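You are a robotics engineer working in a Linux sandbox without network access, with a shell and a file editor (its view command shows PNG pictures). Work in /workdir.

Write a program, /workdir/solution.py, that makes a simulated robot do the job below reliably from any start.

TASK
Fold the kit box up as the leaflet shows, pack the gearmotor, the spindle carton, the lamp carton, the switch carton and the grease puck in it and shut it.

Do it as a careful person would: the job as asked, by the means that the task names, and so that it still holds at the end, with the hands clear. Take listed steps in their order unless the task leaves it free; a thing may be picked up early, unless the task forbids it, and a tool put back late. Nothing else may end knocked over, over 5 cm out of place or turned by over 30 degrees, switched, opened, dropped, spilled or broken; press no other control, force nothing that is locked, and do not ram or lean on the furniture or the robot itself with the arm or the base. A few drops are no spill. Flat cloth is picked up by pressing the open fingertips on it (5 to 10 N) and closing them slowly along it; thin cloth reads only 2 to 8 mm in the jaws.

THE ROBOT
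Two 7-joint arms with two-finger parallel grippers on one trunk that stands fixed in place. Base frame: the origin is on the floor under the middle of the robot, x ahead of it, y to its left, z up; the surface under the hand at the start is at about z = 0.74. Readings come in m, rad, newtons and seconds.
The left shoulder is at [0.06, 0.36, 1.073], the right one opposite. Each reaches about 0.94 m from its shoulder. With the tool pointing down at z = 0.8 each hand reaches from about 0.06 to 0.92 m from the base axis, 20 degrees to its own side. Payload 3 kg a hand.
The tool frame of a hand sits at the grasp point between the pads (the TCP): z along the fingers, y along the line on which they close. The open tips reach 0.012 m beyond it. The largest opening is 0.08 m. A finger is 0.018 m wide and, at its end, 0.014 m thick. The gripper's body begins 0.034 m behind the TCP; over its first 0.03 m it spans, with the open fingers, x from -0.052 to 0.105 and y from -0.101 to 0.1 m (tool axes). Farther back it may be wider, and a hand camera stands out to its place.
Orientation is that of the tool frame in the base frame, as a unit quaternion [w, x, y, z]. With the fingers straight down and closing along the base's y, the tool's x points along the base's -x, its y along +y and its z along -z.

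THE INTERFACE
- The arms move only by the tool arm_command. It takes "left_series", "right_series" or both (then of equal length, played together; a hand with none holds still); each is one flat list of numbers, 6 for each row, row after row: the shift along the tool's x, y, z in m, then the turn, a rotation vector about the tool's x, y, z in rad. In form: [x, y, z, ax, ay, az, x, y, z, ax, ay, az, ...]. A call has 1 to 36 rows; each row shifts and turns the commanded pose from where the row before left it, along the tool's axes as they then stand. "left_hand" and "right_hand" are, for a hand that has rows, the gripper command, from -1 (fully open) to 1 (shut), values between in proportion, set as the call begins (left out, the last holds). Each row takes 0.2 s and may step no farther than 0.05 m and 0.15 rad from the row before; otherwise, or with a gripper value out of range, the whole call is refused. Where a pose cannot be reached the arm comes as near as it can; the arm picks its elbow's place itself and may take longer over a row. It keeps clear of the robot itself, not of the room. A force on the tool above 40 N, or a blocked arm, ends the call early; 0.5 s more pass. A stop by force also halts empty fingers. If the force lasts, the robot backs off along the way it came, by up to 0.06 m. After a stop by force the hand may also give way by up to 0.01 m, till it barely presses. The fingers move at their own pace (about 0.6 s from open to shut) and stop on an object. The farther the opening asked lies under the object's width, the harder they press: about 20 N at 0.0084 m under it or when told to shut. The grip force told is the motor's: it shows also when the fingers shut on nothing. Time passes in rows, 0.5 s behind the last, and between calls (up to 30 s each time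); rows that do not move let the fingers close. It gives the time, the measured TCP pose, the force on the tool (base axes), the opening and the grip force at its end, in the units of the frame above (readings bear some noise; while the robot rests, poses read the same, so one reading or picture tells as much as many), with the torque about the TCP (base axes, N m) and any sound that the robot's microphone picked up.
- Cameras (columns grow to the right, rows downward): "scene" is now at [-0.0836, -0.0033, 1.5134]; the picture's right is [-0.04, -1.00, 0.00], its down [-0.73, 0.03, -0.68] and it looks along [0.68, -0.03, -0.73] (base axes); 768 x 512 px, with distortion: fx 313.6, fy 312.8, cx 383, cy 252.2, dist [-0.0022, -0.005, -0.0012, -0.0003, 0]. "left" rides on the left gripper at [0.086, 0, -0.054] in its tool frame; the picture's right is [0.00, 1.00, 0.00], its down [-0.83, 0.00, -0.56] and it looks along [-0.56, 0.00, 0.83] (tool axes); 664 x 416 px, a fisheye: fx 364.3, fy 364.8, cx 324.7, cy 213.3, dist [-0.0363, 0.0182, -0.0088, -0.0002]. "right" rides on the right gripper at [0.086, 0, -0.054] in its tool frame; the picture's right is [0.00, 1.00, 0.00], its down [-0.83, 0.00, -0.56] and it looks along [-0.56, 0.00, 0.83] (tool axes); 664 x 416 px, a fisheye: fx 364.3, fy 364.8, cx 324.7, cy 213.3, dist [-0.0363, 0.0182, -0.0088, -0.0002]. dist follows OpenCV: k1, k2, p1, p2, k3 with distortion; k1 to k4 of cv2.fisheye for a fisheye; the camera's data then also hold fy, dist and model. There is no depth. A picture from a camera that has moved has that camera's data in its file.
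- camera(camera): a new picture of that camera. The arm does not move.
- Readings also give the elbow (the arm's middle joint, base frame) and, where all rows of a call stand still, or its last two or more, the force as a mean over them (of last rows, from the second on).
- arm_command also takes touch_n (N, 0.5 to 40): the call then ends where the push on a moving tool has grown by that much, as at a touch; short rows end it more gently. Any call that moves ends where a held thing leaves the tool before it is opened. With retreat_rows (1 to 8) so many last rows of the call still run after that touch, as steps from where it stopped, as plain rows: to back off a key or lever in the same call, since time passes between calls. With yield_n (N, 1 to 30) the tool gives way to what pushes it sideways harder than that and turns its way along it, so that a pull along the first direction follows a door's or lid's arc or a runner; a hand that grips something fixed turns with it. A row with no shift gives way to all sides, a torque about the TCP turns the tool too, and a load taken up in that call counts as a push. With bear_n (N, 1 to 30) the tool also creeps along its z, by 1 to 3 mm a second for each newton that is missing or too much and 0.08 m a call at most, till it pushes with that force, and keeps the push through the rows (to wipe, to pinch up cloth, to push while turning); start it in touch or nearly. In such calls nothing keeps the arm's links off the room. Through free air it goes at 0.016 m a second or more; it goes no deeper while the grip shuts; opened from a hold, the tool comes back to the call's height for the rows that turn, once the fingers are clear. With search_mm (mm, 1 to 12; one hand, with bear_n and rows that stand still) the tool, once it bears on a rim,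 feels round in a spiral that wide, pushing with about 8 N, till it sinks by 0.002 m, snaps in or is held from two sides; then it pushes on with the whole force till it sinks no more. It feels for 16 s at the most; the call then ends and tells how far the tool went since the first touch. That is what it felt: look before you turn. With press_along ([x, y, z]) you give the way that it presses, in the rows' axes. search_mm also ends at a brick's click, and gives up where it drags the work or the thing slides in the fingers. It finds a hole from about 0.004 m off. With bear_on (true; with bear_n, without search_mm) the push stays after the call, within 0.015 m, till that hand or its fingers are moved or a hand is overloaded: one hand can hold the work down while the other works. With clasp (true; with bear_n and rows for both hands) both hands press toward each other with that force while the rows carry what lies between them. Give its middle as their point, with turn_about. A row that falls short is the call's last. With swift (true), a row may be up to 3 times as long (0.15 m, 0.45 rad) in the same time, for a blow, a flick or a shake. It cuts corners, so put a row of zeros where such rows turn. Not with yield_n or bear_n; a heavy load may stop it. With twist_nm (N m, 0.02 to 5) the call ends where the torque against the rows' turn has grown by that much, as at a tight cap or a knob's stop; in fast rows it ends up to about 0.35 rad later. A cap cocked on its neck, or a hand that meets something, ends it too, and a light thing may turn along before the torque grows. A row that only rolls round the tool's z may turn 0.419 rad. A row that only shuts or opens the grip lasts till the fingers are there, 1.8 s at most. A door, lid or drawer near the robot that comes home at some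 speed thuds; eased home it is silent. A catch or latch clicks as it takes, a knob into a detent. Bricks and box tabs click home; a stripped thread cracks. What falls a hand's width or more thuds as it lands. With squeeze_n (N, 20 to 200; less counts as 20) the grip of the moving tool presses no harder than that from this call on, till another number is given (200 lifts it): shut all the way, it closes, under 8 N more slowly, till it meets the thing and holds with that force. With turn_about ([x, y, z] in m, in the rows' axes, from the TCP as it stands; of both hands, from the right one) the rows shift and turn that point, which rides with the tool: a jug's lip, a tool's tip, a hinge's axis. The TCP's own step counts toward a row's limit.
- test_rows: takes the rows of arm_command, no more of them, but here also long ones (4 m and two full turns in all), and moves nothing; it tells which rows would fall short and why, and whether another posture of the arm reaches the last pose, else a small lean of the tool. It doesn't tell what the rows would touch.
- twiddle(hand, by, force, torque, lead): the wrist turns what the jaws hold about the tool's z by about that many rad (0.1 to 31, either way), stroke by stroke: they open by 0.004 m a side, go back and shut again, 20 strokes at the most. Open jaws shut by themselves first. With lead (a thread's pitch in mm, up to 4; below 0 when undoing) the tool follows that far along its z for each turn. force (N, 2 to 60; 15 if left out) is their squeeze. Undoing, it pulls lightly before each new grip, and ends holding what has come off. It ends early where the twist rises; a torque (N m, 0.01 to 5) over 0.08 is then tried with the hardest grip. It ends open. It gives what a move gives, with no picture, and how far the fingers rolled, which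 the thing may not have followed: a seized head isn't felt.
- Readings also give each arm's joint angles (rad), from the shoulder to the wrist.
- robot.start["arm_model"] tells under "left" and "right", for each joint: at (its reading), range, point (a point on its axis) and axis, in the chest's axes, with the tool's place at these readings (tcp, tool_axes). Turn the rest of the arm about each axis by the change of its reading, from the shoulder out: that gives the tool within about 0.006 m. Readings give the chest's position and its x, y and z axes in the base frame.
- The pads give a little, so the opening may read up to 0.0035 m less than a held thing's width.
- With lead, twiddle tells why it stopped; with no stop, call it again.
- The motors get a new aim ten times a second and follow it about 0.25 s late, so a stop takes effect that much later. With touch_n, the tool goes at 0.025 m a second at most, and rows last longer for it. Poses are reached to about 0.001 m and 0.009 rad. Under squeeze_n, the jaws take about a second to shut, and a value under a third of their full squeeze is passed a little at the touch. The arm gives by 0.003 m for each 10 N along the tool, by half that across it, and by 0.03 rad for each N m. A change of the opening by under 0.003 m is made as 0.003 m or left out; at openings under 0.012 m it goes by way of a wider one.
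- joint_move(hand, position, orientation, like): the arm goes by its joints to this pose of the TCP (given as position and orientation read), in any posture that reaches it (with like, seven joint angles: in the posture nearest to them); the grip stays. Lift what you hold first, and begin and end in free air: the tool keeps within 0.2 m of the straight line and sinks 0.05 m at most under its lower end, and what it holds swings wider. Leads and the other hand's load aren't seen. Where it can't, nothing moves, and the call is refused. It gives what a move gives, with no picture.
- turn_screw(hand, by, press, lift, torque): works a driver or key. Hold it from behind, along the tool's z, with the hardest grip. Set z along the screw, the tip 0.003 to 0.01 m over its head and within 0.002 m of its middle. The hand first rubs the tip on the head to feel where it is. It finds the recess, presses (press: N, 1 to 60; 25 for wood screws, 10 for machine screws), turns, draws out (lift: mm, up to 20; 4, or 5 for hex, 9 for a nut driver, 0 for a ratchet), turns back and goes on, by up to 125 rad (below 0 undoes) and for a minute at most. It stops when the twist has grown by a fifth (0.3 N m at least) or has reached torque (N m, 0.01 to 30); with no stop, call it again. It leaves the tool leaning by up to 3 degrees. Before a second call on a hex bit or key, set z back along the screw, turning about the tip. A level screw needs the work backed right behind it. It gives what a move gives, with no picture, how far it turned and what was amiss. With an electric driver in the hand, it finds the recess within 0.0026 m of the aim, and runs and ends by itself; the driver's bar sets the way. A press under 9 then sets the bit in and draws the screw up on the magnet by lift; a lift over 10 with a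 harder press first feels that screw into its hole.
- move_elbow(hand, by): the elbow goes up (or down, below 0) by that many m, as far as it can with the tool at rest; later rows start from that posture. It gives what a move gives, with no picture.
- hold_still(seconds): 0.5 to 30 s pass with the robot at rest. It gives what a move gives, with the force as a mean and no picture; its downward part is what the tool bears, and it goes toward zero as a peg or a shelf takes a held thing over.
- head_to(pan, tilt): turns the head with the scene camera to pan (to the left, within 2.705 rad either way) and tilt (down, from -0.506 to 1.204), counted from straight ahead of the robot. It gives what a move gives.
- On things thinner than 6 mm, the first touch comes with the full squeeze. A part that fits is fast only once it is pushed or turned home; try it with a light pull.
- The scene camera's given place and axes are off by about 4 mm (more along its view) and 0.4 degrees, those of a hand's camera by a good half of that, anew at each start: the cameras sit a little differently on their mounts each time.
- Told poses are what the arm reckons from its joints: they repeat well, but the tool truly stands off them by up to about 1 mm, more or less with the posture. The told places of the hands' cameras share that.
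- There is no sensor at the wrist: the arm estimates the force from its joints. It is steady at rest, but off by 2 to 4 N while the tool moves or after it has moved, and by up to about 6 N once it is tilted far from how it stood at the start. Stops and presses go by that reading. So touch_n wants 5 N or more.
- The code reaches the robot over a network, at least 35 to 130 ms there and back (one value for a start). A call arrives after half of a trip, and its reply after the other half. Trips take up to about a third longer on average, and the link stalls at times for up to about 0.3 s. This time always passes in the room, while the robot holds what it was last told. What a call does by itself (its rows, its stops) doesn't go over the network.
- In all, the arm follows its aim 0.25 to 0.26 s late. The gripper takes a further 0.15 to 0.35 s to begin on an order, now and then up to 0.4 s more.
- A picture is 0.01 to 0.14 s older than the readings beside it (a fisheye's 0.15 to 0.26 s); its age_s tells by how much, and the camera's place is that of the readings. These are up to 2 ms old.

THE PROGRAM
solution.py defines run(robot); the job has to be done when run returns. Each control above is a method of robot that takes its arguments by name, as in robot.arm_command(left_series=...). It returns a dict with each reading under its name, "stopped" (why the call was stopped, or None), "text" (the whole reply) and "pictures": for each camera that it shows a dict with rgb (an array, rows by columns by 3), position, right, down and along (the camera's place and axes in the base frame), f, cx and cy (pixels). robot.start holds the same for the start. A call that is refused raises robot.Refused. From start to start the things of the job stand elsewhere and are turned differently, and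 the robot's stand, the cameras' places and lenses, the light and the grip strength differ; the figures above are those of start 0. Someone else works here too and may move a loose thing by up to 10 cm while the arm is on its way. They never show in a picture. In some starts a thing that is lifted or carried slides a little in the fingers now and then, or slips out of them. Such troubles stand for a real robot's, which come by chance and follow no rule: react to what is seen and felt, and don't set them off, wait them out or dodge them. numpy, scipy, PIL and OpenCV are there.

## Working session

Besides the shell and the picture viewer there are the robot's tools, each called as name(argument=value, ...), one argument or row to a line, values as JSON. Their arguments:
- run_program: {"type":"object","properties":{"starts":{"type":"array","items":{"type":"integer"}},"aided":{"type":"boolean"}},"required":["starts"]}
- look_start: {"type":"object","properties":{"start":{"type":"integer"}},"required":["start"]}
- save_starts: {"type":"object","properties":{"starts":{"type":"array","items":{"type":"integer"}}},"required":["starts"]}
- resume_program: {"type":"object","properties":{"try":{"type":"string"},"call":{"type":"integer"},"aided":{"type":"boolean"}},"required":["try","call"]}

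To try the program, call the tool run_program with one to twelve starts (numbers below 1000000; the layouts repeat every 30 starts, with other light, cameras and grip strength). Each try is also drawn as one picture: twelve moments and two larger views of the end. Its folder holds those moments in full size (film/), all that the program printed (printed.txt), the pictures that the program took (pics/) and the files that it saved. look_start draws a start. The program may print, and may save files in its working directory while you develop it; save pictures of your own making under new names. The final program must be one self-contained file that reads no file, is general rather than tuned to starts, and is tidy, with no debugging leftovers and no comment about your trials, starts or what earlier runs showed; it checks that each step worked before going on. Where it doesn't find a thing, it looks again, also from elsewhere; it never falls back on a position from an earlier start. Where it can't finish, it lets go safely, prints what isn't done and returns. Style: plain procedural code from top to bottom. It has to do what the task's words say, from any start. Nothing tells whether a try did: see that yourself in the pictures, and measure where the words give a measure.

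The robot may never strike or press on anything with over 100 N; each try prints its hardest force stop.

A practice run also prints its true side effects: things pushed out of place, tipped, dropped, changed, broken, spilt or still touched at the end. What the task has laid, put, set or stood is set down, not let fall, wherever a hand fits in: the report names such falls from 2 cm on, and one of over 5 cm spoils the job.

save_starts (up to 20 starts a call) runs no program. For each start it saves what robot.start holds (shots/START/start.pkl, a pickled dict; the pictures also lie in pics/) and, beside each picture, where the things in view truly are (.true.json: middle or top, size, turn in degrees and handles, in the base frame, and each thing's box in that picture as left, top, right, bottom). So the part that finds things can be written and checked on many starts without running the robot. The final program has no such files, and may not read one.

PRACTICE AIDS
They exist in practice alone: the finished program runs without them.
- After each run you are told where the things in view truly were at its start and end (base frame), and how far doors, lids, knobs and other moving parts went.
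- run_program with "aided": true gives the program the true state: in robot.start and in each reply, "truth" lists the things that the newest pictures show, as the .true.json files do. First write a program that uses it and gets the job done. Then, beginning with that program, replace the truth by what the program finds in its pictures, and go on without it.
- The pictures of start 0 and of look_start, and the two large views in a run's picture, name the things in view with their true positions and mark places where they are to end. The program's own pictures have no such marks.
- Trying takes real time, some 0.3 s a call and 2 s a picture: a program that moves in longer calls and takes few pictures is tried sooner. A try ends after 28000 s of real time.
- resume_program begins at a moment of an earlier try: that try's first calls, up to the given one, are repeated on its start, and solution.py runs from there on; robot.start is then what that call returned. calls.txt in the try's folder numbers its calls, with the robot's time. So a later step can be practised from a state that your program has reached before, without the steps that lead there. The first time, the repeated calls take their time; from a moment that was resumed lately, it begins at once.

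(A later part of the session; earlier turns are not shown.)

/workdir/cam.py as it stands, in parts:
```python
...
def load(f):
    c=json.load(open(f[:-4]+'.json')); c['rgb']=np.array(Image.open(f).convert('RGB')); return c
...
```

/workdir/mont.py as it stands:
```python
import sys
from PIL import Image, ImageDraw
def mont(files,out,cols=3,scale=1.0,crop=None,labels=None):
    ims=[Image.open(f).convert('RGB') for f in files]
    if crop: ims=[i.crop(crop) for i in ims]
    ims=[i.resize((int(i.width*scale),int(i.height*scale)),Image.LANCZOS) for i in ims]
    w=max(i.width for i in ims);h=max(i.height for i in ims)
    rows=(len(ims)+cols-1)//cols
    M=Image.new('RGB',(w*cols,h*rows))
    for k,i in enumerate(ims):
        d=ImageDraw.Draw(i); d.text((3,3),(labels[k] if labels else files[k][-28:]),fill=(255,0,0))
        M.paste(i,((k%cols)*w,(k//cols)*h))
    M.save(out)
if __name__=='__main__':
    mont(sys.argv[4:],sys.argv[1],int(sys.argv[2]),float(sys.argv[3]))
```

View /workdir/v/a.png

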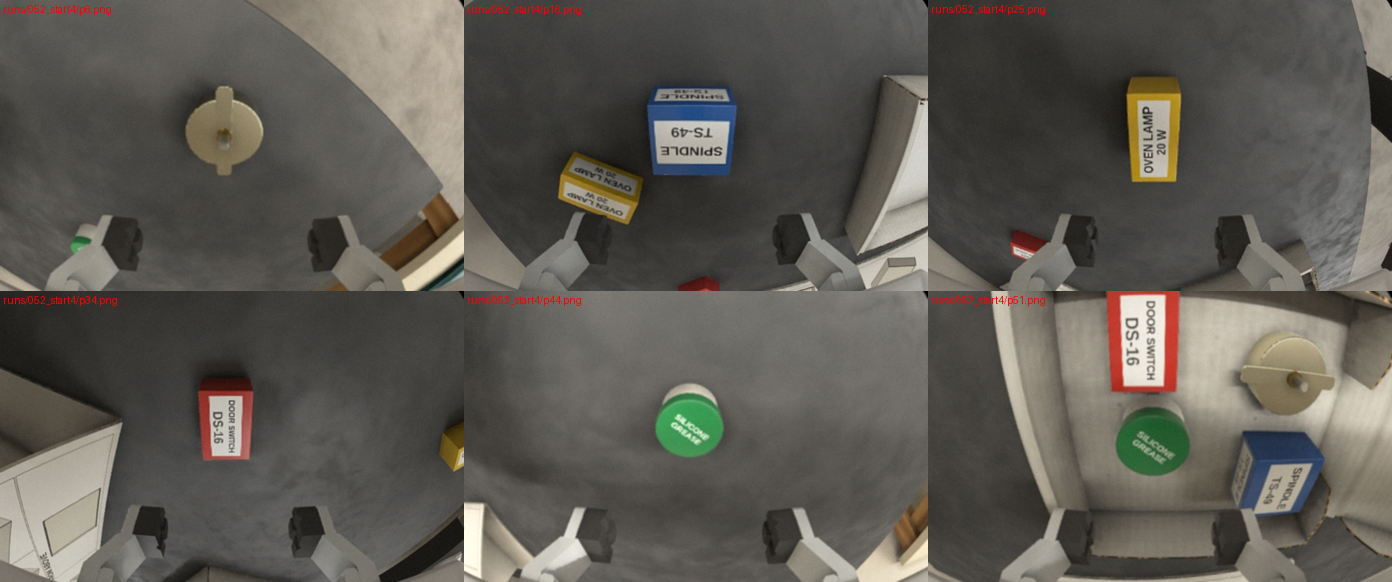

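```bash
cd /workdir; cat kin.py blank.py fake.py cam.py m.py lg.sh mk.sh t2.py
```

```text
import numpy as np
from scipy.spatial.transform import Rotation as Rot
PT=np.array([[0,0,0],[0,0,0],[0,0,.316],[.0825,0,.316],[0,0,.7],[0,0,.7],[-.088,0,.807]])
AX=np.array([[0,0,1.],[0,1,0],[0,0,1],[0,1,0],[0,0,1],[0,1,0],[0,0,1]])
TCP=np.array([-.088,0,.907]); SH=np.array([.06,-.36,1.073])
LO=np.array([-2.862,-1.728,-2.862,.105,-2.862,-.576,-3.648]); HI=np.array([2.862,1.728,2.862,3.037,2.862,3.124,2.077])
M=np.diag([1.,-1,1])
def rot(a,q):
    c,s=np.cos(q),np.sin(q)
    return np.array([[c,-s,0],[s,c,0],[0,0,1]]) if a[2] else np.array([[c,0,s],[0,1,0],[-s,0,c]])
def frames(q):
    R=np.eye(3); t=SH.copy(); F=[]
    for i in range(7):
        r=rot(AX[i],q[i]); t=t+R@(PT[i]-r@PT[i]); R=R@r; F.append((R,t))
    return F
def fk(h,q):
    R,t=frames(q)[-1]; p=R@TCP+t
    return (p,R) if h=='right' else (M@p,M@R@M)
def jac(q):
    F=frames(q); R,t=F[-1]; p=R@TCP+t; J=np.zeros((6,7))
    for i,(r,tt) in enumerate(F):
        a=r@AX[i]; d=p-(r@PT[i]+tt); J[:3,i]=[a[1]*d[2]-a[2]*d[1],a[2]*d[0]-a[0]*d[2],a[0]*d[1]-a[1]*d[0]]; J[3:,i]=a
    return p,R,J
def ik(h,q,p,R,q0=None,k=0.0,Wt=np.ones(7)):
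    if h=='left': p,R=M@p,M@R@M
    q=np.array(q,float)
    for it in range(25):
        pp,RR,J=jac(q); e=np.r_[p-pp,Rot.from_matrix(R@RR.T).as_rotvec()]
        if it>0 and np.linalg.norm(e)<2e-4: break
        Ji=J.T@np.linalg.inv(J@J.T+1e-4*np.eye(6))
        dq=Ji@e
        if it==0 and q0 is not None: dq+=(np.eye(7)-Ji@J)@(k*Wt*(q0-q))
        q=np.clip(q+dq*min(1,.3/(abs(dq).max()+1e-9)),LO,HI)
    return q,np.linalg.norm(e[:3])+.1*np.linalg.norm(e[3:])
def seg(l,a,b,r,n): return [(l,np.array(a)+(np.array(b)-np.array(a))*t,r) for t in np.linspace(0,1,n)]
ARM=seg(0,[0,0,-.33],[0,0,-.05],.065,5)+seg(1,[0,-.06,0],[0,.06,0],.06,3)+seg(2,[0,0,.1],[0,0,.26],.06,4)+seg(3,[.0825,-.06,.316],[.0825,.06,.316],.056,4)\
 +seg(4,[0,0,.40],[0,0,.49],.056,3)+seg(4,[0,.05,.52],[0,.085,.58],.036,3)+seg(4,[0,.095,.6],[0,.1,.66],.03,3)+seg(4,[0,.05,.7],[0,.085,.7],.046,2)\
 +seg(5,[0,0,.7],[0,.03,.7],.046,2)+seg(5,[-.088,0,.665],[-.088,0,.72],.046,3)+seg(5,[-.044,0,.7],[-.044,0,.7],.045,1)+seg(6,[-.088,0,.76],[-.088,0,.79],.044,2)
def spheres(h,q):
    F=frames(q); C=np.array([F[l][0]@c+F[l][1] for l,c,r in ARM])
    return (C if h=='right' else C@M),np.array([a[2] for a in ARM])
def boxes(w):
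    """hand boxes in tool mm: (lo,hi)"""
    w=w/2
    return [((-9,w,-10),(9,w+13.5,12)),((-9,-w-13.5,-10),(9,-w,12)),((-10,w,-22),(10,w+18,-10)),((-10,-w-18,-22),(10,-w,-10)),
      ((-10.5,w,-34),(10.5,w+26,-22)),((-10.5,-w-26,-34),(10.5,-w,-22)),
      ((-20,-100,-50),(20,100,-34)),((-30,-101,-100),(30,101,-50)),((-52,-16,-85),(-28,16,-40)),((75,-22,-85),(110,22,-43)),((28,-16,-100),(85,16,-70))]
def boxpts(lo,hi,d=12):
    g=[np.linspace(a,b,int(np.ceil((b-a)/d))+1) for a,b in zip(lo,hi)]
    P=np.stack(np.meshgrid(*g,indexing='ij'),-1).reshape(-1,3)
    return P[((P==np.array(lo))|(P==np.array(hi))).sum(1)>=1]
_c={}
def handpts(w):
    w=round(w)
    if w not in _c: _c[w]=[boxpts(*b) for b in boxes(w)]
    return _c[w]
def sdf(P,lo,hi):
    d=np.maximum(np.array(lo)-P,P-np.array(hi))
    return np.linalg.norm(np.maximum(d,0),axis=-1)+np.minimum(d.max(-1),0)
def handsdf(pose,w,P):
    L=(P-pose[0])@pose[1]*1000
    return np.min([sdf(L,*b) for b in boxes(w)],0)
def clear(qs,ws):
    """arm-arm, hand-arm, hand-hand clearance in mm"""
    P={h:fk(h,qs[h]) for h in qs}; Sp={h:spheres(h,qs[h]) for h in qs}
    (A,ra),(B,rb)=Sp['left'],Sp['right']
    aa=(np.linalg.norm(A[:,None]-B[None],axis=2)-ra[:,None]-rb[None]).min()*1000
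    ha=min((handsdf(P['left'],ws['left'],B)-rb*1000).min(),(handsdf(P['right'],ws['right'],A)-ra*1000).min())
    hh=999
    if np.linalg.norm(P['left'][0]-P['right'][0])<0.4:
        X=np.vstack(handpts(ws['left']))/1000@P['left'][1].T+P['left'][0]
        hh=handsdf(P['right'],ws['right'],X).min()
    return aa,ha,hh
if __name__=='__main__':
    import json
    for l in open('runs/029_start4/joints.txt'):
        n,tag,ql,qr,g,wl,wr=json.loads(l)
        if 'probe' in tag: print(n,tag,g,np.round(clear({'left':ql,'right':qr},{'left':80,'right':80})),np.round(fk('left',ql)[0],3))
import numpy as np, cv2
from scipy.spatial.transform import Rotation as Rot
def mir(p): return [(-x,y) for x,y in p]
side=[(96.5,-98),(144.5,-98),(144.5,98),(96.5,98)]
fe=[(98.5,-98.2),(143,-98.2),(143,-137),(132,-157),(98.5,-157)]
be=[(98.5,98.2),(143,98.2),(143,133),(132,152.5),(98.5,152.5)]
wing=[(92,155),(110,161),(124,176),(132,199),(132,325),(125,336),(92,336)]
# name: parent, point on hinge, outward direction, outline
PAN={'base':(None,None,None,[(-96.5,-101.5),(96.5,-101.5),(96.5,101.5),(-96.5,101.5)]),
'S+':('base',(96.5,0),(1,0),side),'S-':('base',(-96.5,0),(-1,0),mir(side)),
'F+':('S+',(0,-98.2),(0,-1),fe),'F-':('S-',(0,-98.2),(0,-1),mir(fe)),'B+':('S+',(0,98.2),(0,1),be),'B-':('S-',(0,98.2),(0,1),mir(be)),
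'front':('base',(0,-101.5),(0,-1),[(-96.5,-101.5),(96.5,-101.5),(96.5,-149.6),(-96.5,-149.6)]),
'top':('front',(0,-149.6),(0,-1),[(-92,-149.6),(92,-149.6),(92,-156.5),(-92,-156.5)]),
'inner':('top',(0,-156.5),(0,-1),[(-90,-156.5),(90,-156.5),(90,-203.7),(-90,-203.7)]),
'back':('base',(0,101.5),(0,1),[(-96.5,101.5),(96.5,101.5),(96.5,149.5),(-96.5,149.5)]),
'lid':('back',(0,149.5),(0,1),[(-92,149.5),(92,149.5),(92,342.5),(-92,342.5)]),
'W+':('lid',(92,0),(1,0),wing),'W-':('lid',(-92,0),(-1,0),mir(wing)),
'flap':('lid',(0,342.5),(0,1),[(-88,342.5),(88,342.5),(76,382.5),(-76,382.5)])}
def tf(name,A):
    par,p,d,_=PAN[name]
    if par is None: return np.eye(3),np.zeros(3)
    R,t=tf(par,A); p=np.r_[p,1.5]; r=Rot.from_rotvec(np.cross(np.r_[d,0],[0,0,1])*np.radians(A.get(name,0))).as_matrix()
    return R@r,t+R@(p-r@p)
_p={}
def pts(name,d=6):
    if name not in _p:
        o=np.array(PAN[name][3],float); P=[]
        for a,b in zip(o,np.roll(o,-1,0)): P+=list(np.linspace(a,b,int(np.linalg.norm(b-a)/d)+2))
        lo,hi=o.min(0),o.max(0)
        P+=[(x,y) for x in np.arange(lo[0],hi[0],14) for y in np.arange(lo[1],hi[1],14) if cv2.pointPolygonTest(o.astype(np.float32),(x,y),False)>0]
        _p[name]=np.c_[P,np.full(len(P),1.5)]
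    return _p[name]
def cloud(A,names=None):
    out=[]
    for n in names or PAN:
        R,t=tf(n,A); out.append(pts(n)@R.T+t)
    return np.vstack(out)
"""dry run of solution.py: ideal tracking, reports clearances"""
import sys,json,pickle,os,numpy as np,importlib.util
from kin import *
import blank
H=('left','right')
class Refused(Exception): pass
class Fake:
    Refused=Refused
    def __init__(s,n,box=None,verbose=True):
        s.start=pickle.load(open(f'/workdir/shots/{n}/start.pkl','rb')); s.v=verbose
        s.truth=json.load(open(f'/workdir/shots/{n}/pics/000_scene.true.json'))['things']
        if box: s.truth[0]['centre'][:2]=box[:2]; s.truth[0]['yaw']=box[2]
        s.start['truth']=s.truth; s.t=0; s.n=0
        s.q={h:np.array(s.start[h+'_joint angles']) for h in H}; s.w={h:80. for h in H}
        if os.environ.get('J'):
            run,call=os.environ['J'].split(':'); J=[json.loads(l) for l in open(f'/workdir/runs/{run}/joints.txt')]; j=[x for x in J if x[0]<=int(call)][-1]
            s.q={'left':np.array(j[2]),'right':np.array(j[3])}
        s.cmd={h:fk(h,s.q[h]) for h in H}; s.out=[]; s.tag=lambda:''
        s.start.update(s.reply())
    def reply(s,text=''):
        r={'stopped':None,'text':text,'time':s.t,'truth':s.truth}
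        for h in H:
            p,R=fk(h,s.q[h]); x=Rot.from_matrix(R).as_quat()
            r.update({h+'_position':p,h+'_orientation':np.r_[x[3],x[:3]],h+'_ft_force':np.zeros(3),h+'_wrist_torque':np.zeros(3),h+'_width':s.w[h]/1000,h+'_gripper_force':0,h+'_joint angles':s.q[h].tolist()})
        return r
    def arm_command(s,left_series=None,right_series=None,left_hand=None,right_hand=None,swift=False,**k):
        ser={h:np.reshape(v,(-1,6)) for h,v in zip(H,(left_series,right_series)) if v is not None}
        for h,g in zip(H,(left_hand,right_hand)):
            if g is not None: assert h in ser and -1<=g<=1; s.w[h]=40*(1-g)
        n=len(next(iter(ser.values()))); assert 1<=n<=36; m=np.full(7,999.); A=s.S.get('card'); X=None if not A else blank.cloud(A,[k for k in A if A[k]])/1000@s.S['B'][1].T+s.S['B'][0]; err=0; f=3 if swift else 1
        for i in range(n):
            for h in ser:
                r=ser[h][i]; assert np.linalg.norm(r[:3])<=.05*f and np.linalg.norm(r[3:])<=.15*f,r
                p,R=s.cmd[h]; s.cmd[h]=p,R=(p+R@r[:3],R@Rot.from_rotvec(r[3:]).as_matrix())
                low=min((np.array([[x,y*(s.w[h]/2+13.5),12] for x in(-9,9) for y in(-1,1)])/1000@R.T+p)[:,2])
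                s.q[h],e=ik(h,s.q[h],p+[0,0,max(0,.74-low)],R); err=max(err,e)
            if i%2==0 or i==n-1:
                body=[]
                for h in H:
                    p,R=fk(h,s.q[h]); body.append(((np.vstack(handpts(s.w[h])[6:])/1000@R.T+p)[:,2].min()-.74)*1000)
                lim=min(np.minimum(s.q[h]-LO,HI-s.q[h]).min() for h in H)
                m=np.minimum(m,np.r_[clear(s.q,s.w),min(body),lim*100,min(abs(s.q[h][5]) for h in H)*100,999 if X is None else min(sdf((X-fk(h,s.q[h])[0])@fk(h,s.q[h])[1]*1000,*b).min() for h in H for b in boxes(s.w[h])[4:])-1.5])
        s.t+=n*.2+.6; s.n+=1
        bad=m[0]<20 or m[1]<12 or m[2]<10 or m[3]<6 or m[4]<8 or err>1e-3 or m[6]<2
        s.out.append((s.n,s.tag(),m,err,bad))
        if s.v==2 or (s.v and bad): print(s.n,s.tag(),'aa %d ha %d hh %d tab %d lim %d q6 %d card %d'%tuple(m),'err %.0f'%(err*1e3),'BAD' if bad else '',*([np.round(s.q[h],1) for h in H] if m[4]<8 or err>1e-3 else []))
        return s.reply()
    def camera(s,camera):
        s.n+=1; return {'pictures':{camera:{'rgb':np.zeros((4,4,3),np.uint8)}},'truth':s.truth}
    def hold_still(s,seconds): s.t+=seconds; s.n+=1; return s.reply()
def dry(n,box=None,v=1,f='/workdir/solution.py'):
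    os.makedirs('/tmp/dry',exist_ok=True); os.chdir('/tmp/dry')
    sp=importlib.util.spec_from_file_location('sol',f); m=importlib.util.module_from_spec(sp); sp.loader.exec_module(m)
    R=Fake(n,box,v); R.S=m.S; R.tag=lambda:m.S.get('tag',''); m.S['dry']=True; m.run(R); return R
if __name__=='__main__':
    a=sys.argv[1:]; v=2 if '-v' in a else 1; a=[x for x in a if x!='-v']
    R=dry(int(a[0]),[float(x) for x in a[1:4]] if len(a)>1 else None,v); print('calls',R.n,'time',round(R.t))
import numpy as np, json, cv2
from PIL import Image
def load(f):
    c=json.load(open(f[:-4]+'.json')); c['rgb']=np.array(Image.open(f).convert('RGB')); return c
def project(c,P):
    P=np.asarray(P,float); d=P-np.array(c['position'])
    x=d@np.array(c['right']);y=d@np.array(c['down']);z=d@np.array(c['along'])
    k=c['dist']
    if c['model']=='fisheye':
        r=np.hypot(x,y)+1e-12; t=np.arctan2(r,z); t2=t*t
        td=t*(1+t2*(k[0]+t2*(k[1]+t2*(k[2]+t2*k[3])))); td=np.where(t>1.3,10,td)
        u=x/r*td;v=y/r*td
    else:
        x=x/z;y=y/z;r2=x*x+y*y;g=1+r2*(k[0]+r2*(k[1]+r2*k[4]))
        u=x*g+2*k[2]*x*y+k[3]*(r2+2*x*x); v=y*g+k[2]*(r2+2*y*y)+2*k[3]*x*y
    return np.stack([u*c['f']+c['cx'],v*c['fy']+c['cy']],-1)
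def rect(c,org,yaw,xr,yr,res,z):
    a=np.radians(yaw); xs=np.arange(xr[0],xr[1],res); ys=np.arange(yr[0],yr[1],res)
    Y,X=np.meshgrid(ys,xs)
    P=np.stack([org[0]+X*np.cos(a)-Y*np.sin(a),org[1]+X*np.sin(a)+Y*np.cos(a),np.full_like(X,z)],-1)
    uv=project(c,P).astype(np.float32)
    return cv2.remap(c['rgb'],uv[...,0],uv[...,1],cv2.INTER_CUBIC)
import sys,glob,os
from mont import mont
# usage: m.py cols scale name1 name2 ... (call numbers or saved names; last run or R=dir)
R=os.environ.get('R') or sorted(glob.glob('/workdir/runs/*'))[-1]
f=[]
for a in sys.argv[3:]:
    g=sorted(glob.glob(f'{R}/p{int(a)}.png')) if a.isdigit() else sorted(glob.glob(f'{R}/{a}.png'))
    if not g: print('missing',a)
    f+=g
if os.path.exists('/workdir/v/a.png'): os.remove('/workdir/v/a.png')
mont(f,'/workdir/v/a.png',int(sys.argv[1]),float(sys.argv[2]))
#!/bin/bash
cut -c1-${1:-190} $(/workdir/last.sh)/log.txt | grep -v "\] to \|let go\|\] back t\|off t" | sed -E 's/ t=[0-9.]+//; s/ a=[0-9.]+//g; s/\[ +/[/g; s/  +/ /g; s/ tilt 0//; s/ w=0.0//g'
#!/bin/sh
cat lib.py steps.py $1 > solution.py
from cam import *
from PIL import Image,ImageDraw
ims=[]
for s in range(30):
    c=load(f'shots/{s}/pics/000_scene.png')
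    im=rect(c,(0,0),0,(0.2,1.2),(-0.8,0.8),0.005,0.74)[::-1,::-1]
    im=Image.fromarray(im.copy()); d=ImageDraw.Draw(im); d.text((2,2),str(s),fill=(255,0,0))
    ims.append(np.array(im))
M=np.vstack([np.hstack(ims[i*5:i*5+5]) for i in range(6)])
Image.fromarray(M).save('v/a.png'); print(M.shape)
```

```bash
cd /workdir; python3 t2.py; cp v/a.png v/layouts.png; python3 - <<'E'
import json
t=json.load(open('shots/4/pics/000_scene.true.json'))
for x in t['things']: print({k:v for k,v in x.items()})
print(t.keys())
E
```

```text
(1200, 1600, 3)
{'name': 'kit box', 'centre': [0.568, -0.111, 0.741], 'size': [0.193, 0.203, 0.003], 'yaw': 3.0, 'tilt': 0, 'foot_top_z': [0.74, 0.743], 'box': [377, 237, 461, 296]}
{'name': 'gearmotor', 'centre': [0.458, 0.394, 0.756], 'size': [0.066, 0.05, 0.033], 'yaw': -148.0, 'tilt': 0, 'foot_top_z': [0.74, 0.773], 'box': [207, 289, 231, 311]}
{'name': 'kit box inside', 'top': [0.568, -0.11, 0.743], 'size': [0.166, 0.166], 'yaw': 3.0}
{'name': 'spindle carton', 'centre': [0.526, -0.386, 0.757], 'size': [0.054, 0.054, 0.034], 'yaw': -97.0, 'tilt': 0, 'foot_top_z': [0.74, 0.774], 'box': [509, 258, 536, 282]}
{'name': 'lamp carton', 'centre': [0.575, -0.473, 0.756], 'size': [0.068, 0.032, 0.032], 'yaw': -122.0, 'tilt': 0, 'foot_top_z': [0.74, 0.772], 'box': [533, 244, 565, 268]}
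{'name': 'switch carton', 'centre': [0.801, -0.406, 0.751], 'size': [0.054, 0.034, 0.022], 'yaw': 125.0, 'tilt': 0, 'foot_top_z': [0.74, 0.762], 'box': [493, 200, 512, 213]}
{'name': 'grease puck', 'centre': [0.662, 0.34, 0.755], 'size': [0.042, 0.042, 0.03], 'yaw': 50.0, 'tilt': 0, 'foot_top_z': [0.74, 0.77], 'box': [247, 231, 264, 249]}
{'name': 'kit box left front ear', 'centre': [0.453, -0.244, 0.741], 'handles': [[0.464, -0.267, 0.741]], 'moves': 'turns', 'axis': [-1.0, -0.05, 0.0], 'pivot': [0.451, -0.215, 0.741], 'now': -0.0, 'shut_open': [90.0, 0.0], 'box': [460, 290, 487, 306]}
{'name': 'kit box inner wall', 'centre': [0.576, -0.291, 0.741], 'handles': [[0.577, -0.307, 0.741]], 'moves': 'turns', 'axis': [-1.0, -0.05, 0.0], 'pivot': [0.575, -0.268, 0.741], 'now': 0.0, 'shut_open': [90.0, 0.0], 'box': [465, 236, 499, 288]}
{'name': 'kit box wall top', 'centre': [0.575, -0.264, 0.741], 'moves': 'turns', 'axis': [-1.0, -0.05, 0.0], 'pivot': [0.575, -0.261, 0.741], 'now': 0.0, 'shut_open': [90.0, 0.0], 'box': [464, 237, 481, 288]}
{'name': 'kit box front wall', 'centre': [0.574, -0.237, 0.741], 'moves': 'turns', 'axis': [-1.0, -0.05, 0.0], 'pivot': [0.572, -0.213, 0.741], 'now': -0.0, 'shut_open': [90.0, 0.0], 'box': [447, 236, 480, 291]}
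{'name': 'kit box left back ear', 'centre': [0.441, 0.008, 0.741], 'handles': [[0.45, 0.029, 0.741]], 'moves': 'turns', 'axis': [1.0, 0.05, 0.0], 'pivot': [0.442, -0.019, 0.741], 'now': 0.0, 'shut_open': [90.0, 0.0], 'box': [362, 297, 385, 312]}
{'name': 'kit box left lid wing', 'centre': [0.445, 0.133, 0.741], 'handles': [[0.431, 0.143, 0.741]], 'moves': 'turns', 'axis': [-0.05, 1.0, 0.0], 'pivot': [0.464, 0.13, 0.741], 'now': 0.0, 'shut_open': [90.0, 0.0], 'box': [290, 295, 361, 313]}
{'name': 'kit box left side', 'centre': [0.447, -0.117, 0.741], 'moves': 'turns', 'axis': [-0.05, 1.0, 0.0], 'pivot': [0.471, -0.116, 0.741], 'now': 0.0, 'shut_open': [90.0, 0.0], 'box': [383, 291, 465, 312]}
{'name': 'kit box back wall', 'centre': [0.562, 0.014, 0.741], 'moves': 'turns', 'axis': [1.0, 0.05, 0.0], 'pivot': [0.563, -0.01, 0.741], 'now': -0.0, 'shut_open': [90.0, 0.0], 'box': [360, 241, 382, 298]}
{'name': 'kit box lid', 'centre': [0.556, 0.135, 0.741], 'moves': 'turns', 'axis': [1.0, 0.05, 0.0], 'pivot': [0.561, 0.038, 0.741], 'now': 0.0, 'shut_open': [90.0, 0.0], 'box': [286, 243, 363, 301]}
dict_keys(['time_s', 'things'])
```

View /workdir/v/layouts.png

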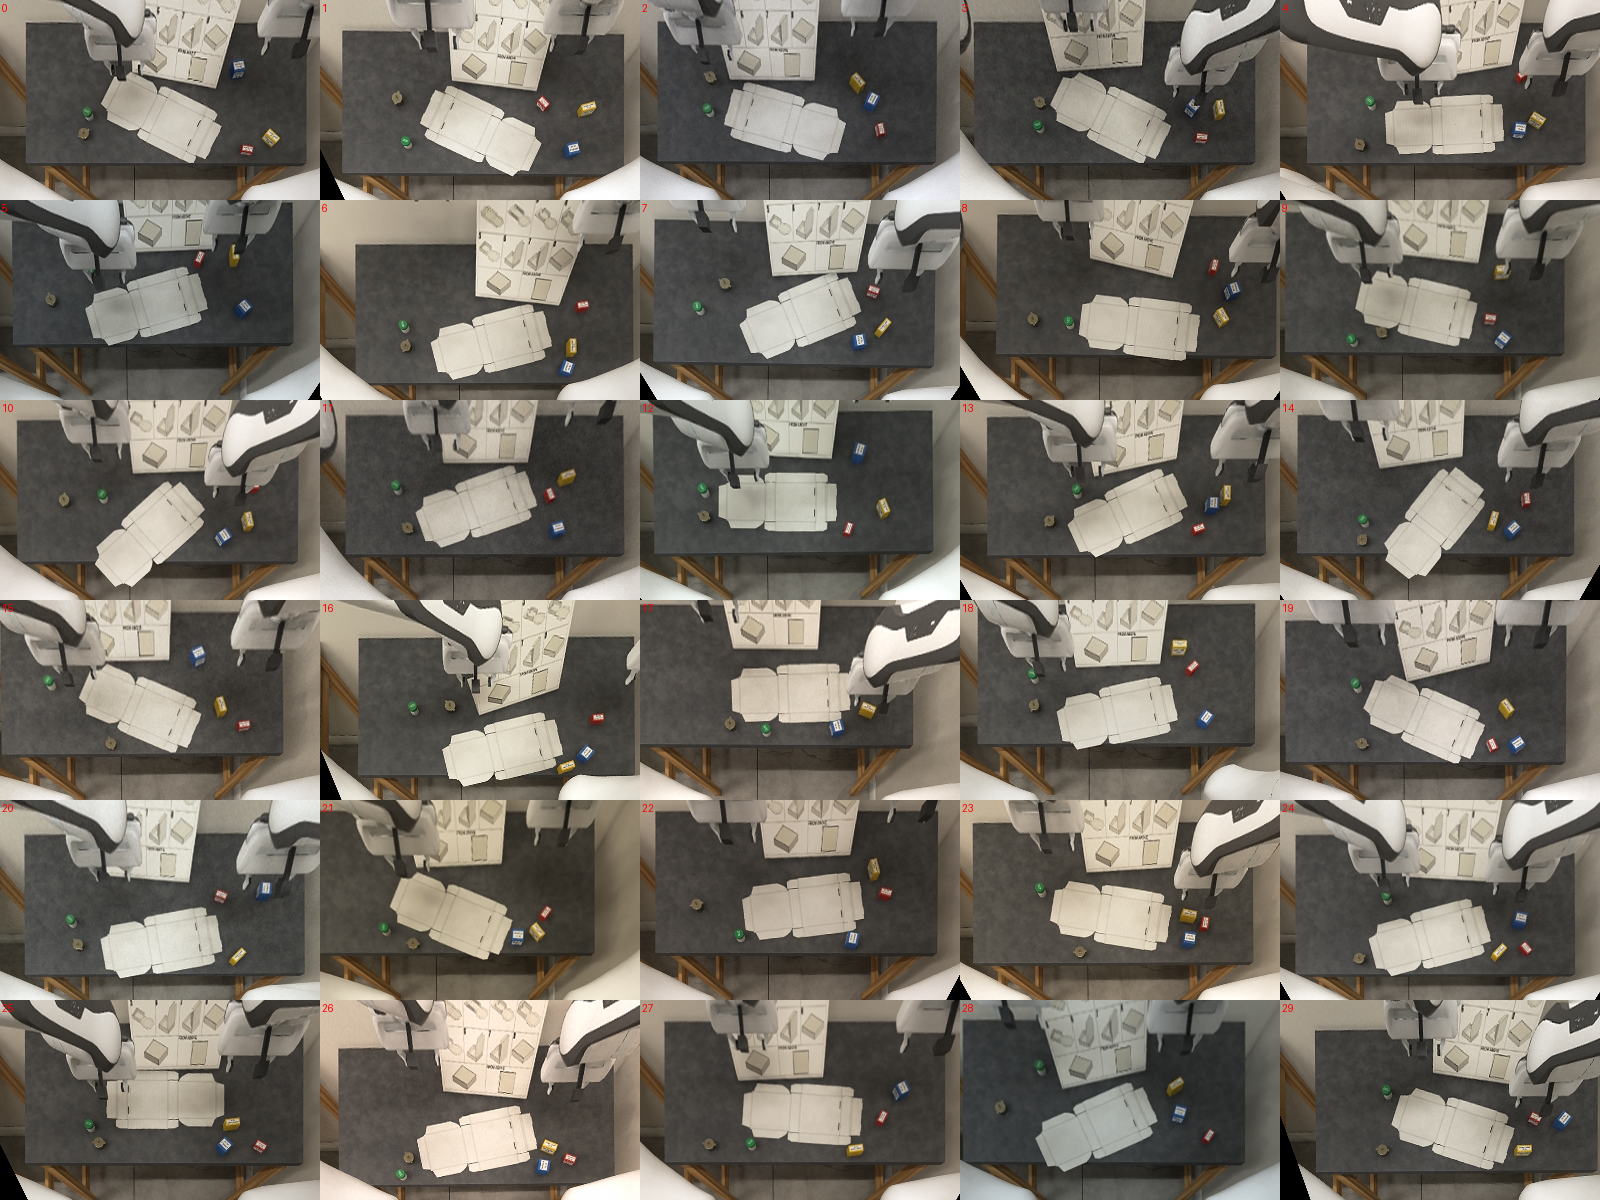

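```bash
cd /workdir
for r in 038 044 052 053; do grep "\] to " runs/${r}_start4/log.txt | cut -c1-200 | head -8; done; python3 - <<'E'
import json
print(sorted({tuple(t['foot_top_z']) for s in range(30) for t in json.load(open(f'shots/{s}/pics/000_scene.true.json'))['things'] if t['name']=='kit box'}))
E
ls runs/051_start4; cat runs/051_start4/printed.txt | head; cat e6.py; ls -la --time-style=full-iso runs/038_start4 | head -20
```

```text
[2] to edge t=4.3 l: p=[-48.3  24.2  22.7] e=[ 0.2  0.2 -1. ] a=0.2 F=[ 1  0 -1] w=0.0 r: p=[158.2  -5.6  23.4] e=[ 0.5 -0.5 -0.1] a=0.2 F=[0 0 2] w=0.0 
[17] to edge t=38.6 l: p=[-158.2    6.1   23.4] e=[-0.5 -1.4  0.2] a=0.2 F=[-1  0 -1] w=0.0 r: p=[47.6 -8.  25.8] e=[-0.3  0.1 -0.3] a=0.3 F=[-1  1  0] w=0.0 
[32] to hold t=73.3 l: p=[ -0.1 189.8  99.8] e=[-0.1 -0.2 -0.2] a=0.1 F=[0 0 0] w=0.0 r: p=[   0.4 -150.1   20.2] e=[ 0.4 -0.1 -0.8] a=0.4 F=[1 2 1] w=79.9 
[34] to ear t=76.9 l: p=[132.7 120.3  23.9] e=[-1.  -0.5  0.3] a=0.3 F=[ 0  1 -1] w=0.0 
[41] to ear t=90.4 l: p=[-134.9  119.9   23.8] e=[-1.2 -0.9  0.2] a=0.3 F=[ 0  0 -1] w=0.0 
[50] to hold t=105.4 l: p=[ -0.4 159.2  20.8] e=[-0.4 -0.8 -0.2] a=0.3 F=[-1  1  1] w=79.5 r: p=[  -0.8 -190.3   99.3] e=[-0.8 -0.3 -0.7] a=0.1 F=[0 0 0] w=79.9 
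[52] to ear t=109.8 r: p=[ 133.5 -120.9   23.2] e=[-0.3 -0.2 -0.4] a=0.2 F=[1 1 0] w=0.0 
[59] to side t=121.8 r: p=[131.1 -70.3  50.4] e=[ 0.1 -0.3  0.4] a=0.2 F=[1 3 2] w=0.0 
[2] to edge t=225.2 l: p=[143.4 265.4  23.1] e=[-0.8  0.4 -0.4] a=0.3 F=[-1  1 -1] w=0.0 r: p=[-64.8 249.   23.8] e=[0.9 0.6 0.1] a=0.5 F=[0 2 2] w=0.0 
[17] to edge t=258.1 l: p=[ 39.7 267.1  26. ] e=[-0.2 -0.2 -0.2] a=0.3 F=[ 0  0 -1] w=0.0 r: p=[-143.5  244.7   23.3] e=[0.8 1.3 0.1] a=0.5 F=[-1  1  2] w=0.0 
[32] to edge t=288.4 l: p=[-10.6 394.1  23.2] e=[ 0.1 -0.8  0.2] a=0.3 F=[-1  0  1] w=0.0 r: p=[  1.2 219.9  21.5] e=[ 1.2 -0.  -0.2] a=0.4 F=[0 0 2] w=0.0 
[3] to park t=354.1 l: p=[-39.9 514.3 300.9] e=[0.2 0.5 0.9] a=0.5 F=[ 0  1 -1] w=0.0 r: p=[ -83.4 -285.5  299.8] e=[-1.3 -0.4 -0.2] a=0.3 F=[2 0 0] w=0.0 
[5] to item t=357.9 l: p=[-103.1  510.1  108.9] e=[-0.8 -1.   1.9] a=0.4 F=[0 0 0] w=72.3 
[9] to box t=367.4 l: p=[-35.8  45.3  72. ] e=[ 1.2 -0.7  2. ] a=0.5 F=[ 0  0 -1] w=48.8 
[14] to park t=376.2 l: p=[-39.8 514.6 300.6] e=[0.3 0.8 0.6] a=0.3 F=[ 0 -1 -1] w=58.7 
[15] to item t=379.0 r: p=[ -76.  -271.5  113.4] e=[-0.7 -0.1 -0.6] a=0.3 F=[3 1 1] w=75.6 
[19] to box t=386.6 r: p=[39.2 53.3 76.7] e=[ 0.2  0.3 -0.3] a=0.5 F=[4 0 0] w=53.1 
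[24] to item t=395.1 r: p=[ -31.9 -361.3  112.5] e=[-0.9 -0.5  0.5] a=0.1 F=[ 2 -1  2] w=54.1 
[28] to box t=401.7 r: p=[ 49.4 -42.   75.3] e=[ 0.4 -0.   0.3] a=0.3 F=[0 1 2] w=29.0 
[2] to lid t=454.3 l: p=[  0.2 396.6  48. ] e=[ 0.2 -0.5  0.4] a=0.2 F=[-1 -2 -3] w=0.0 r: p=[   0.6 -124.4   32.6] e=[0.6 0.4 0.8] a=0.4 F=[ 3  2 -1] w=79.5 
[(0.74, 0.743)]
calls.txt
film
film.png
joints.txt
log.txt
p1.json
p1.png
p10.json
p10.png
p17.json
p17.png
p20.json
p20.png
p24.json
p24.png
p29.json
p29.png
p31.json
p31.png
p35.json
p35.png
p4.json
p4.png
p40.json
p40.png
p42.json
p42.png
p46.json
p46.png
p51.json
p51.png
p54.json
p54.png
p58.json
p58.png
p6.json
p6.png
p63.json
p63.png
p65.json
p65.png
p69.json
p69.png
p71.json
p71.png
p73.json
p73.png
p75.json
p75.png
p77.json
p77.png
p79.json
p79.png
p81.json
p81.png
p82.json
p82.png
p84.json
p84.png
p86.json
p86.png
p88.json
p88.png
p89.json
p89.png
p91.json
p91.png
p92.json
p92.png
p93.json
p93.png
p94.json
p94.png
pics
printed.txt
solution.py
def run(robot):
    init(robot); pic('scene'); boxframe()
    shut()
total 12176
drwxr-xr-x  4 agent agent    4096 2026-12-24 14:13:15.955162974 +0000 .
drwxr-xr-x 53 agent agent    4096 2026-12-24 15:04:23.367292352 +0000 ..
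-rw-r--r--  1 agent agent    1780 1970-01-01 00:00:00.000000000 +0000 calls.txt
drwxr-xr-x  2 agent agent    4096 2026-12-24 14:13:15.947162974 +0000 film
-rw-r--r--  1 agent agent 1360716 1970-01-01 00:00:00.000000000 +0000 film.png
-rw-r--r--  1 agent agent    7234 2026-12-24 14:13:10.003553851 +0000 joints.txt
-rw-r--r--  1 agent agent    7563 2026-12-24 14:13:10.768807809 +0000 log.txt
-rw-r--r--  1 agent agent     281 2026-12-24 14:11:24.846683697 +0000 p1.json
-rw-r--r--  1 agent agent  427950 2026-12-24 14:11:24.843158288 +0000 p1.png
-rw-r--r--  1 agent agent     273 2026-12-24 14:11:38.270682319 +0000 p11.json
-rw-r--r--  1 agent agent  327294 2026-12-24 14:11:38.267158854 +0000 p11.png
-rw-r--r--  1 agent agent     275 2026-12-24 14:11:40.719158957 +0000 p13.json
-rw-r--r--  1 agent agent  329202 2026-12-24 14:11:40.715158957 +0000 p13.png
-rw-r--r--  1 agent agent     276 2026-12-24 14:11:43.790887077 +0000 p16.json
-rw-r--r--  1 agent agent  330992 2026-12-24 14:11:43.787159087 +0000 p16.png
-rw-r--r--  1 agent agent     278 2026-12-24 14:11:51.280874605 +0000 p22.json
-rw-r--r--  1 agent agent  331881 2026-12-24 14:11:51.275159402 +0000 p22.png
-rw-r--r--  1 agent agent     276 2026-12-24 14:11:53.644969796 +0000 p24.json
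-rw-r--r--  1 agent agent  334430 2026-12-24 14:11:53.639159502 +0000 p24.png
```

```bash
cd /workdir; python3 - <<'E'
from mont import mont
mont(['shots/16/pics/000_scene.png','shots/14/pics/000_scene.png','shots/28/pics/000_scene.png','runs/052_start4/p4.png'],'v/a.png',2,1.0)
import json
print(json.load(open('shots/16/pics/000_scene.json')))
for s in range(30):
    T=json.load(open(f'shots/{s}/pics/000_scene.true.json'))['things']
    print(s,[ (t['name'],t.get('centre'),t.get('size'),t.get('yaw'),t.get('tilt')) for t in T if 'leaf' in t['name'] or 'table' in t['name']],end=' ')
E
```

```text
{'position': [-0.0887, -0.0139, 1.5074], 'right': [-0.1817, -0.9834, 0.0], 'down': [-0.7678, 0.1419, -0.6247], 'along': [0.6143, -0.1135, -0.7808], 'f': 363.4, 'cx': 383.0, 'cy': 252.2, 'fy': 362.5, 'dist': [-0.0022, -0.005, -0.0012, -0.0003, 0], 'model': 'radial', 'age_s': 0.046}
0 [] 1 [('leaflet', [0.857, -0.091, 0.873], [0.42, 0.193, 0.265], -97.0, 0)] 2 [] 3 [] 4 [] 5 [] 6 [('leaflet', [0.785, -0.204, 0.873], [0.42, 0.193, 0.265], -96.0, 0)] 7 [] 8 [] 9 [] 10 [] 11 [] 12 [] 13 [] 14 [] 15 [] 16 [] 17 [] 18 [] 19 [] 20 [] 21 [] 22 [] 23 [] 24 [] 25 [] 26 [] 27 [('leaflet', [0.886, 0.094, 0.873], [0.42, 0.193, 0.265], -88.0, 0)] 28 [] 29 [] 
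```

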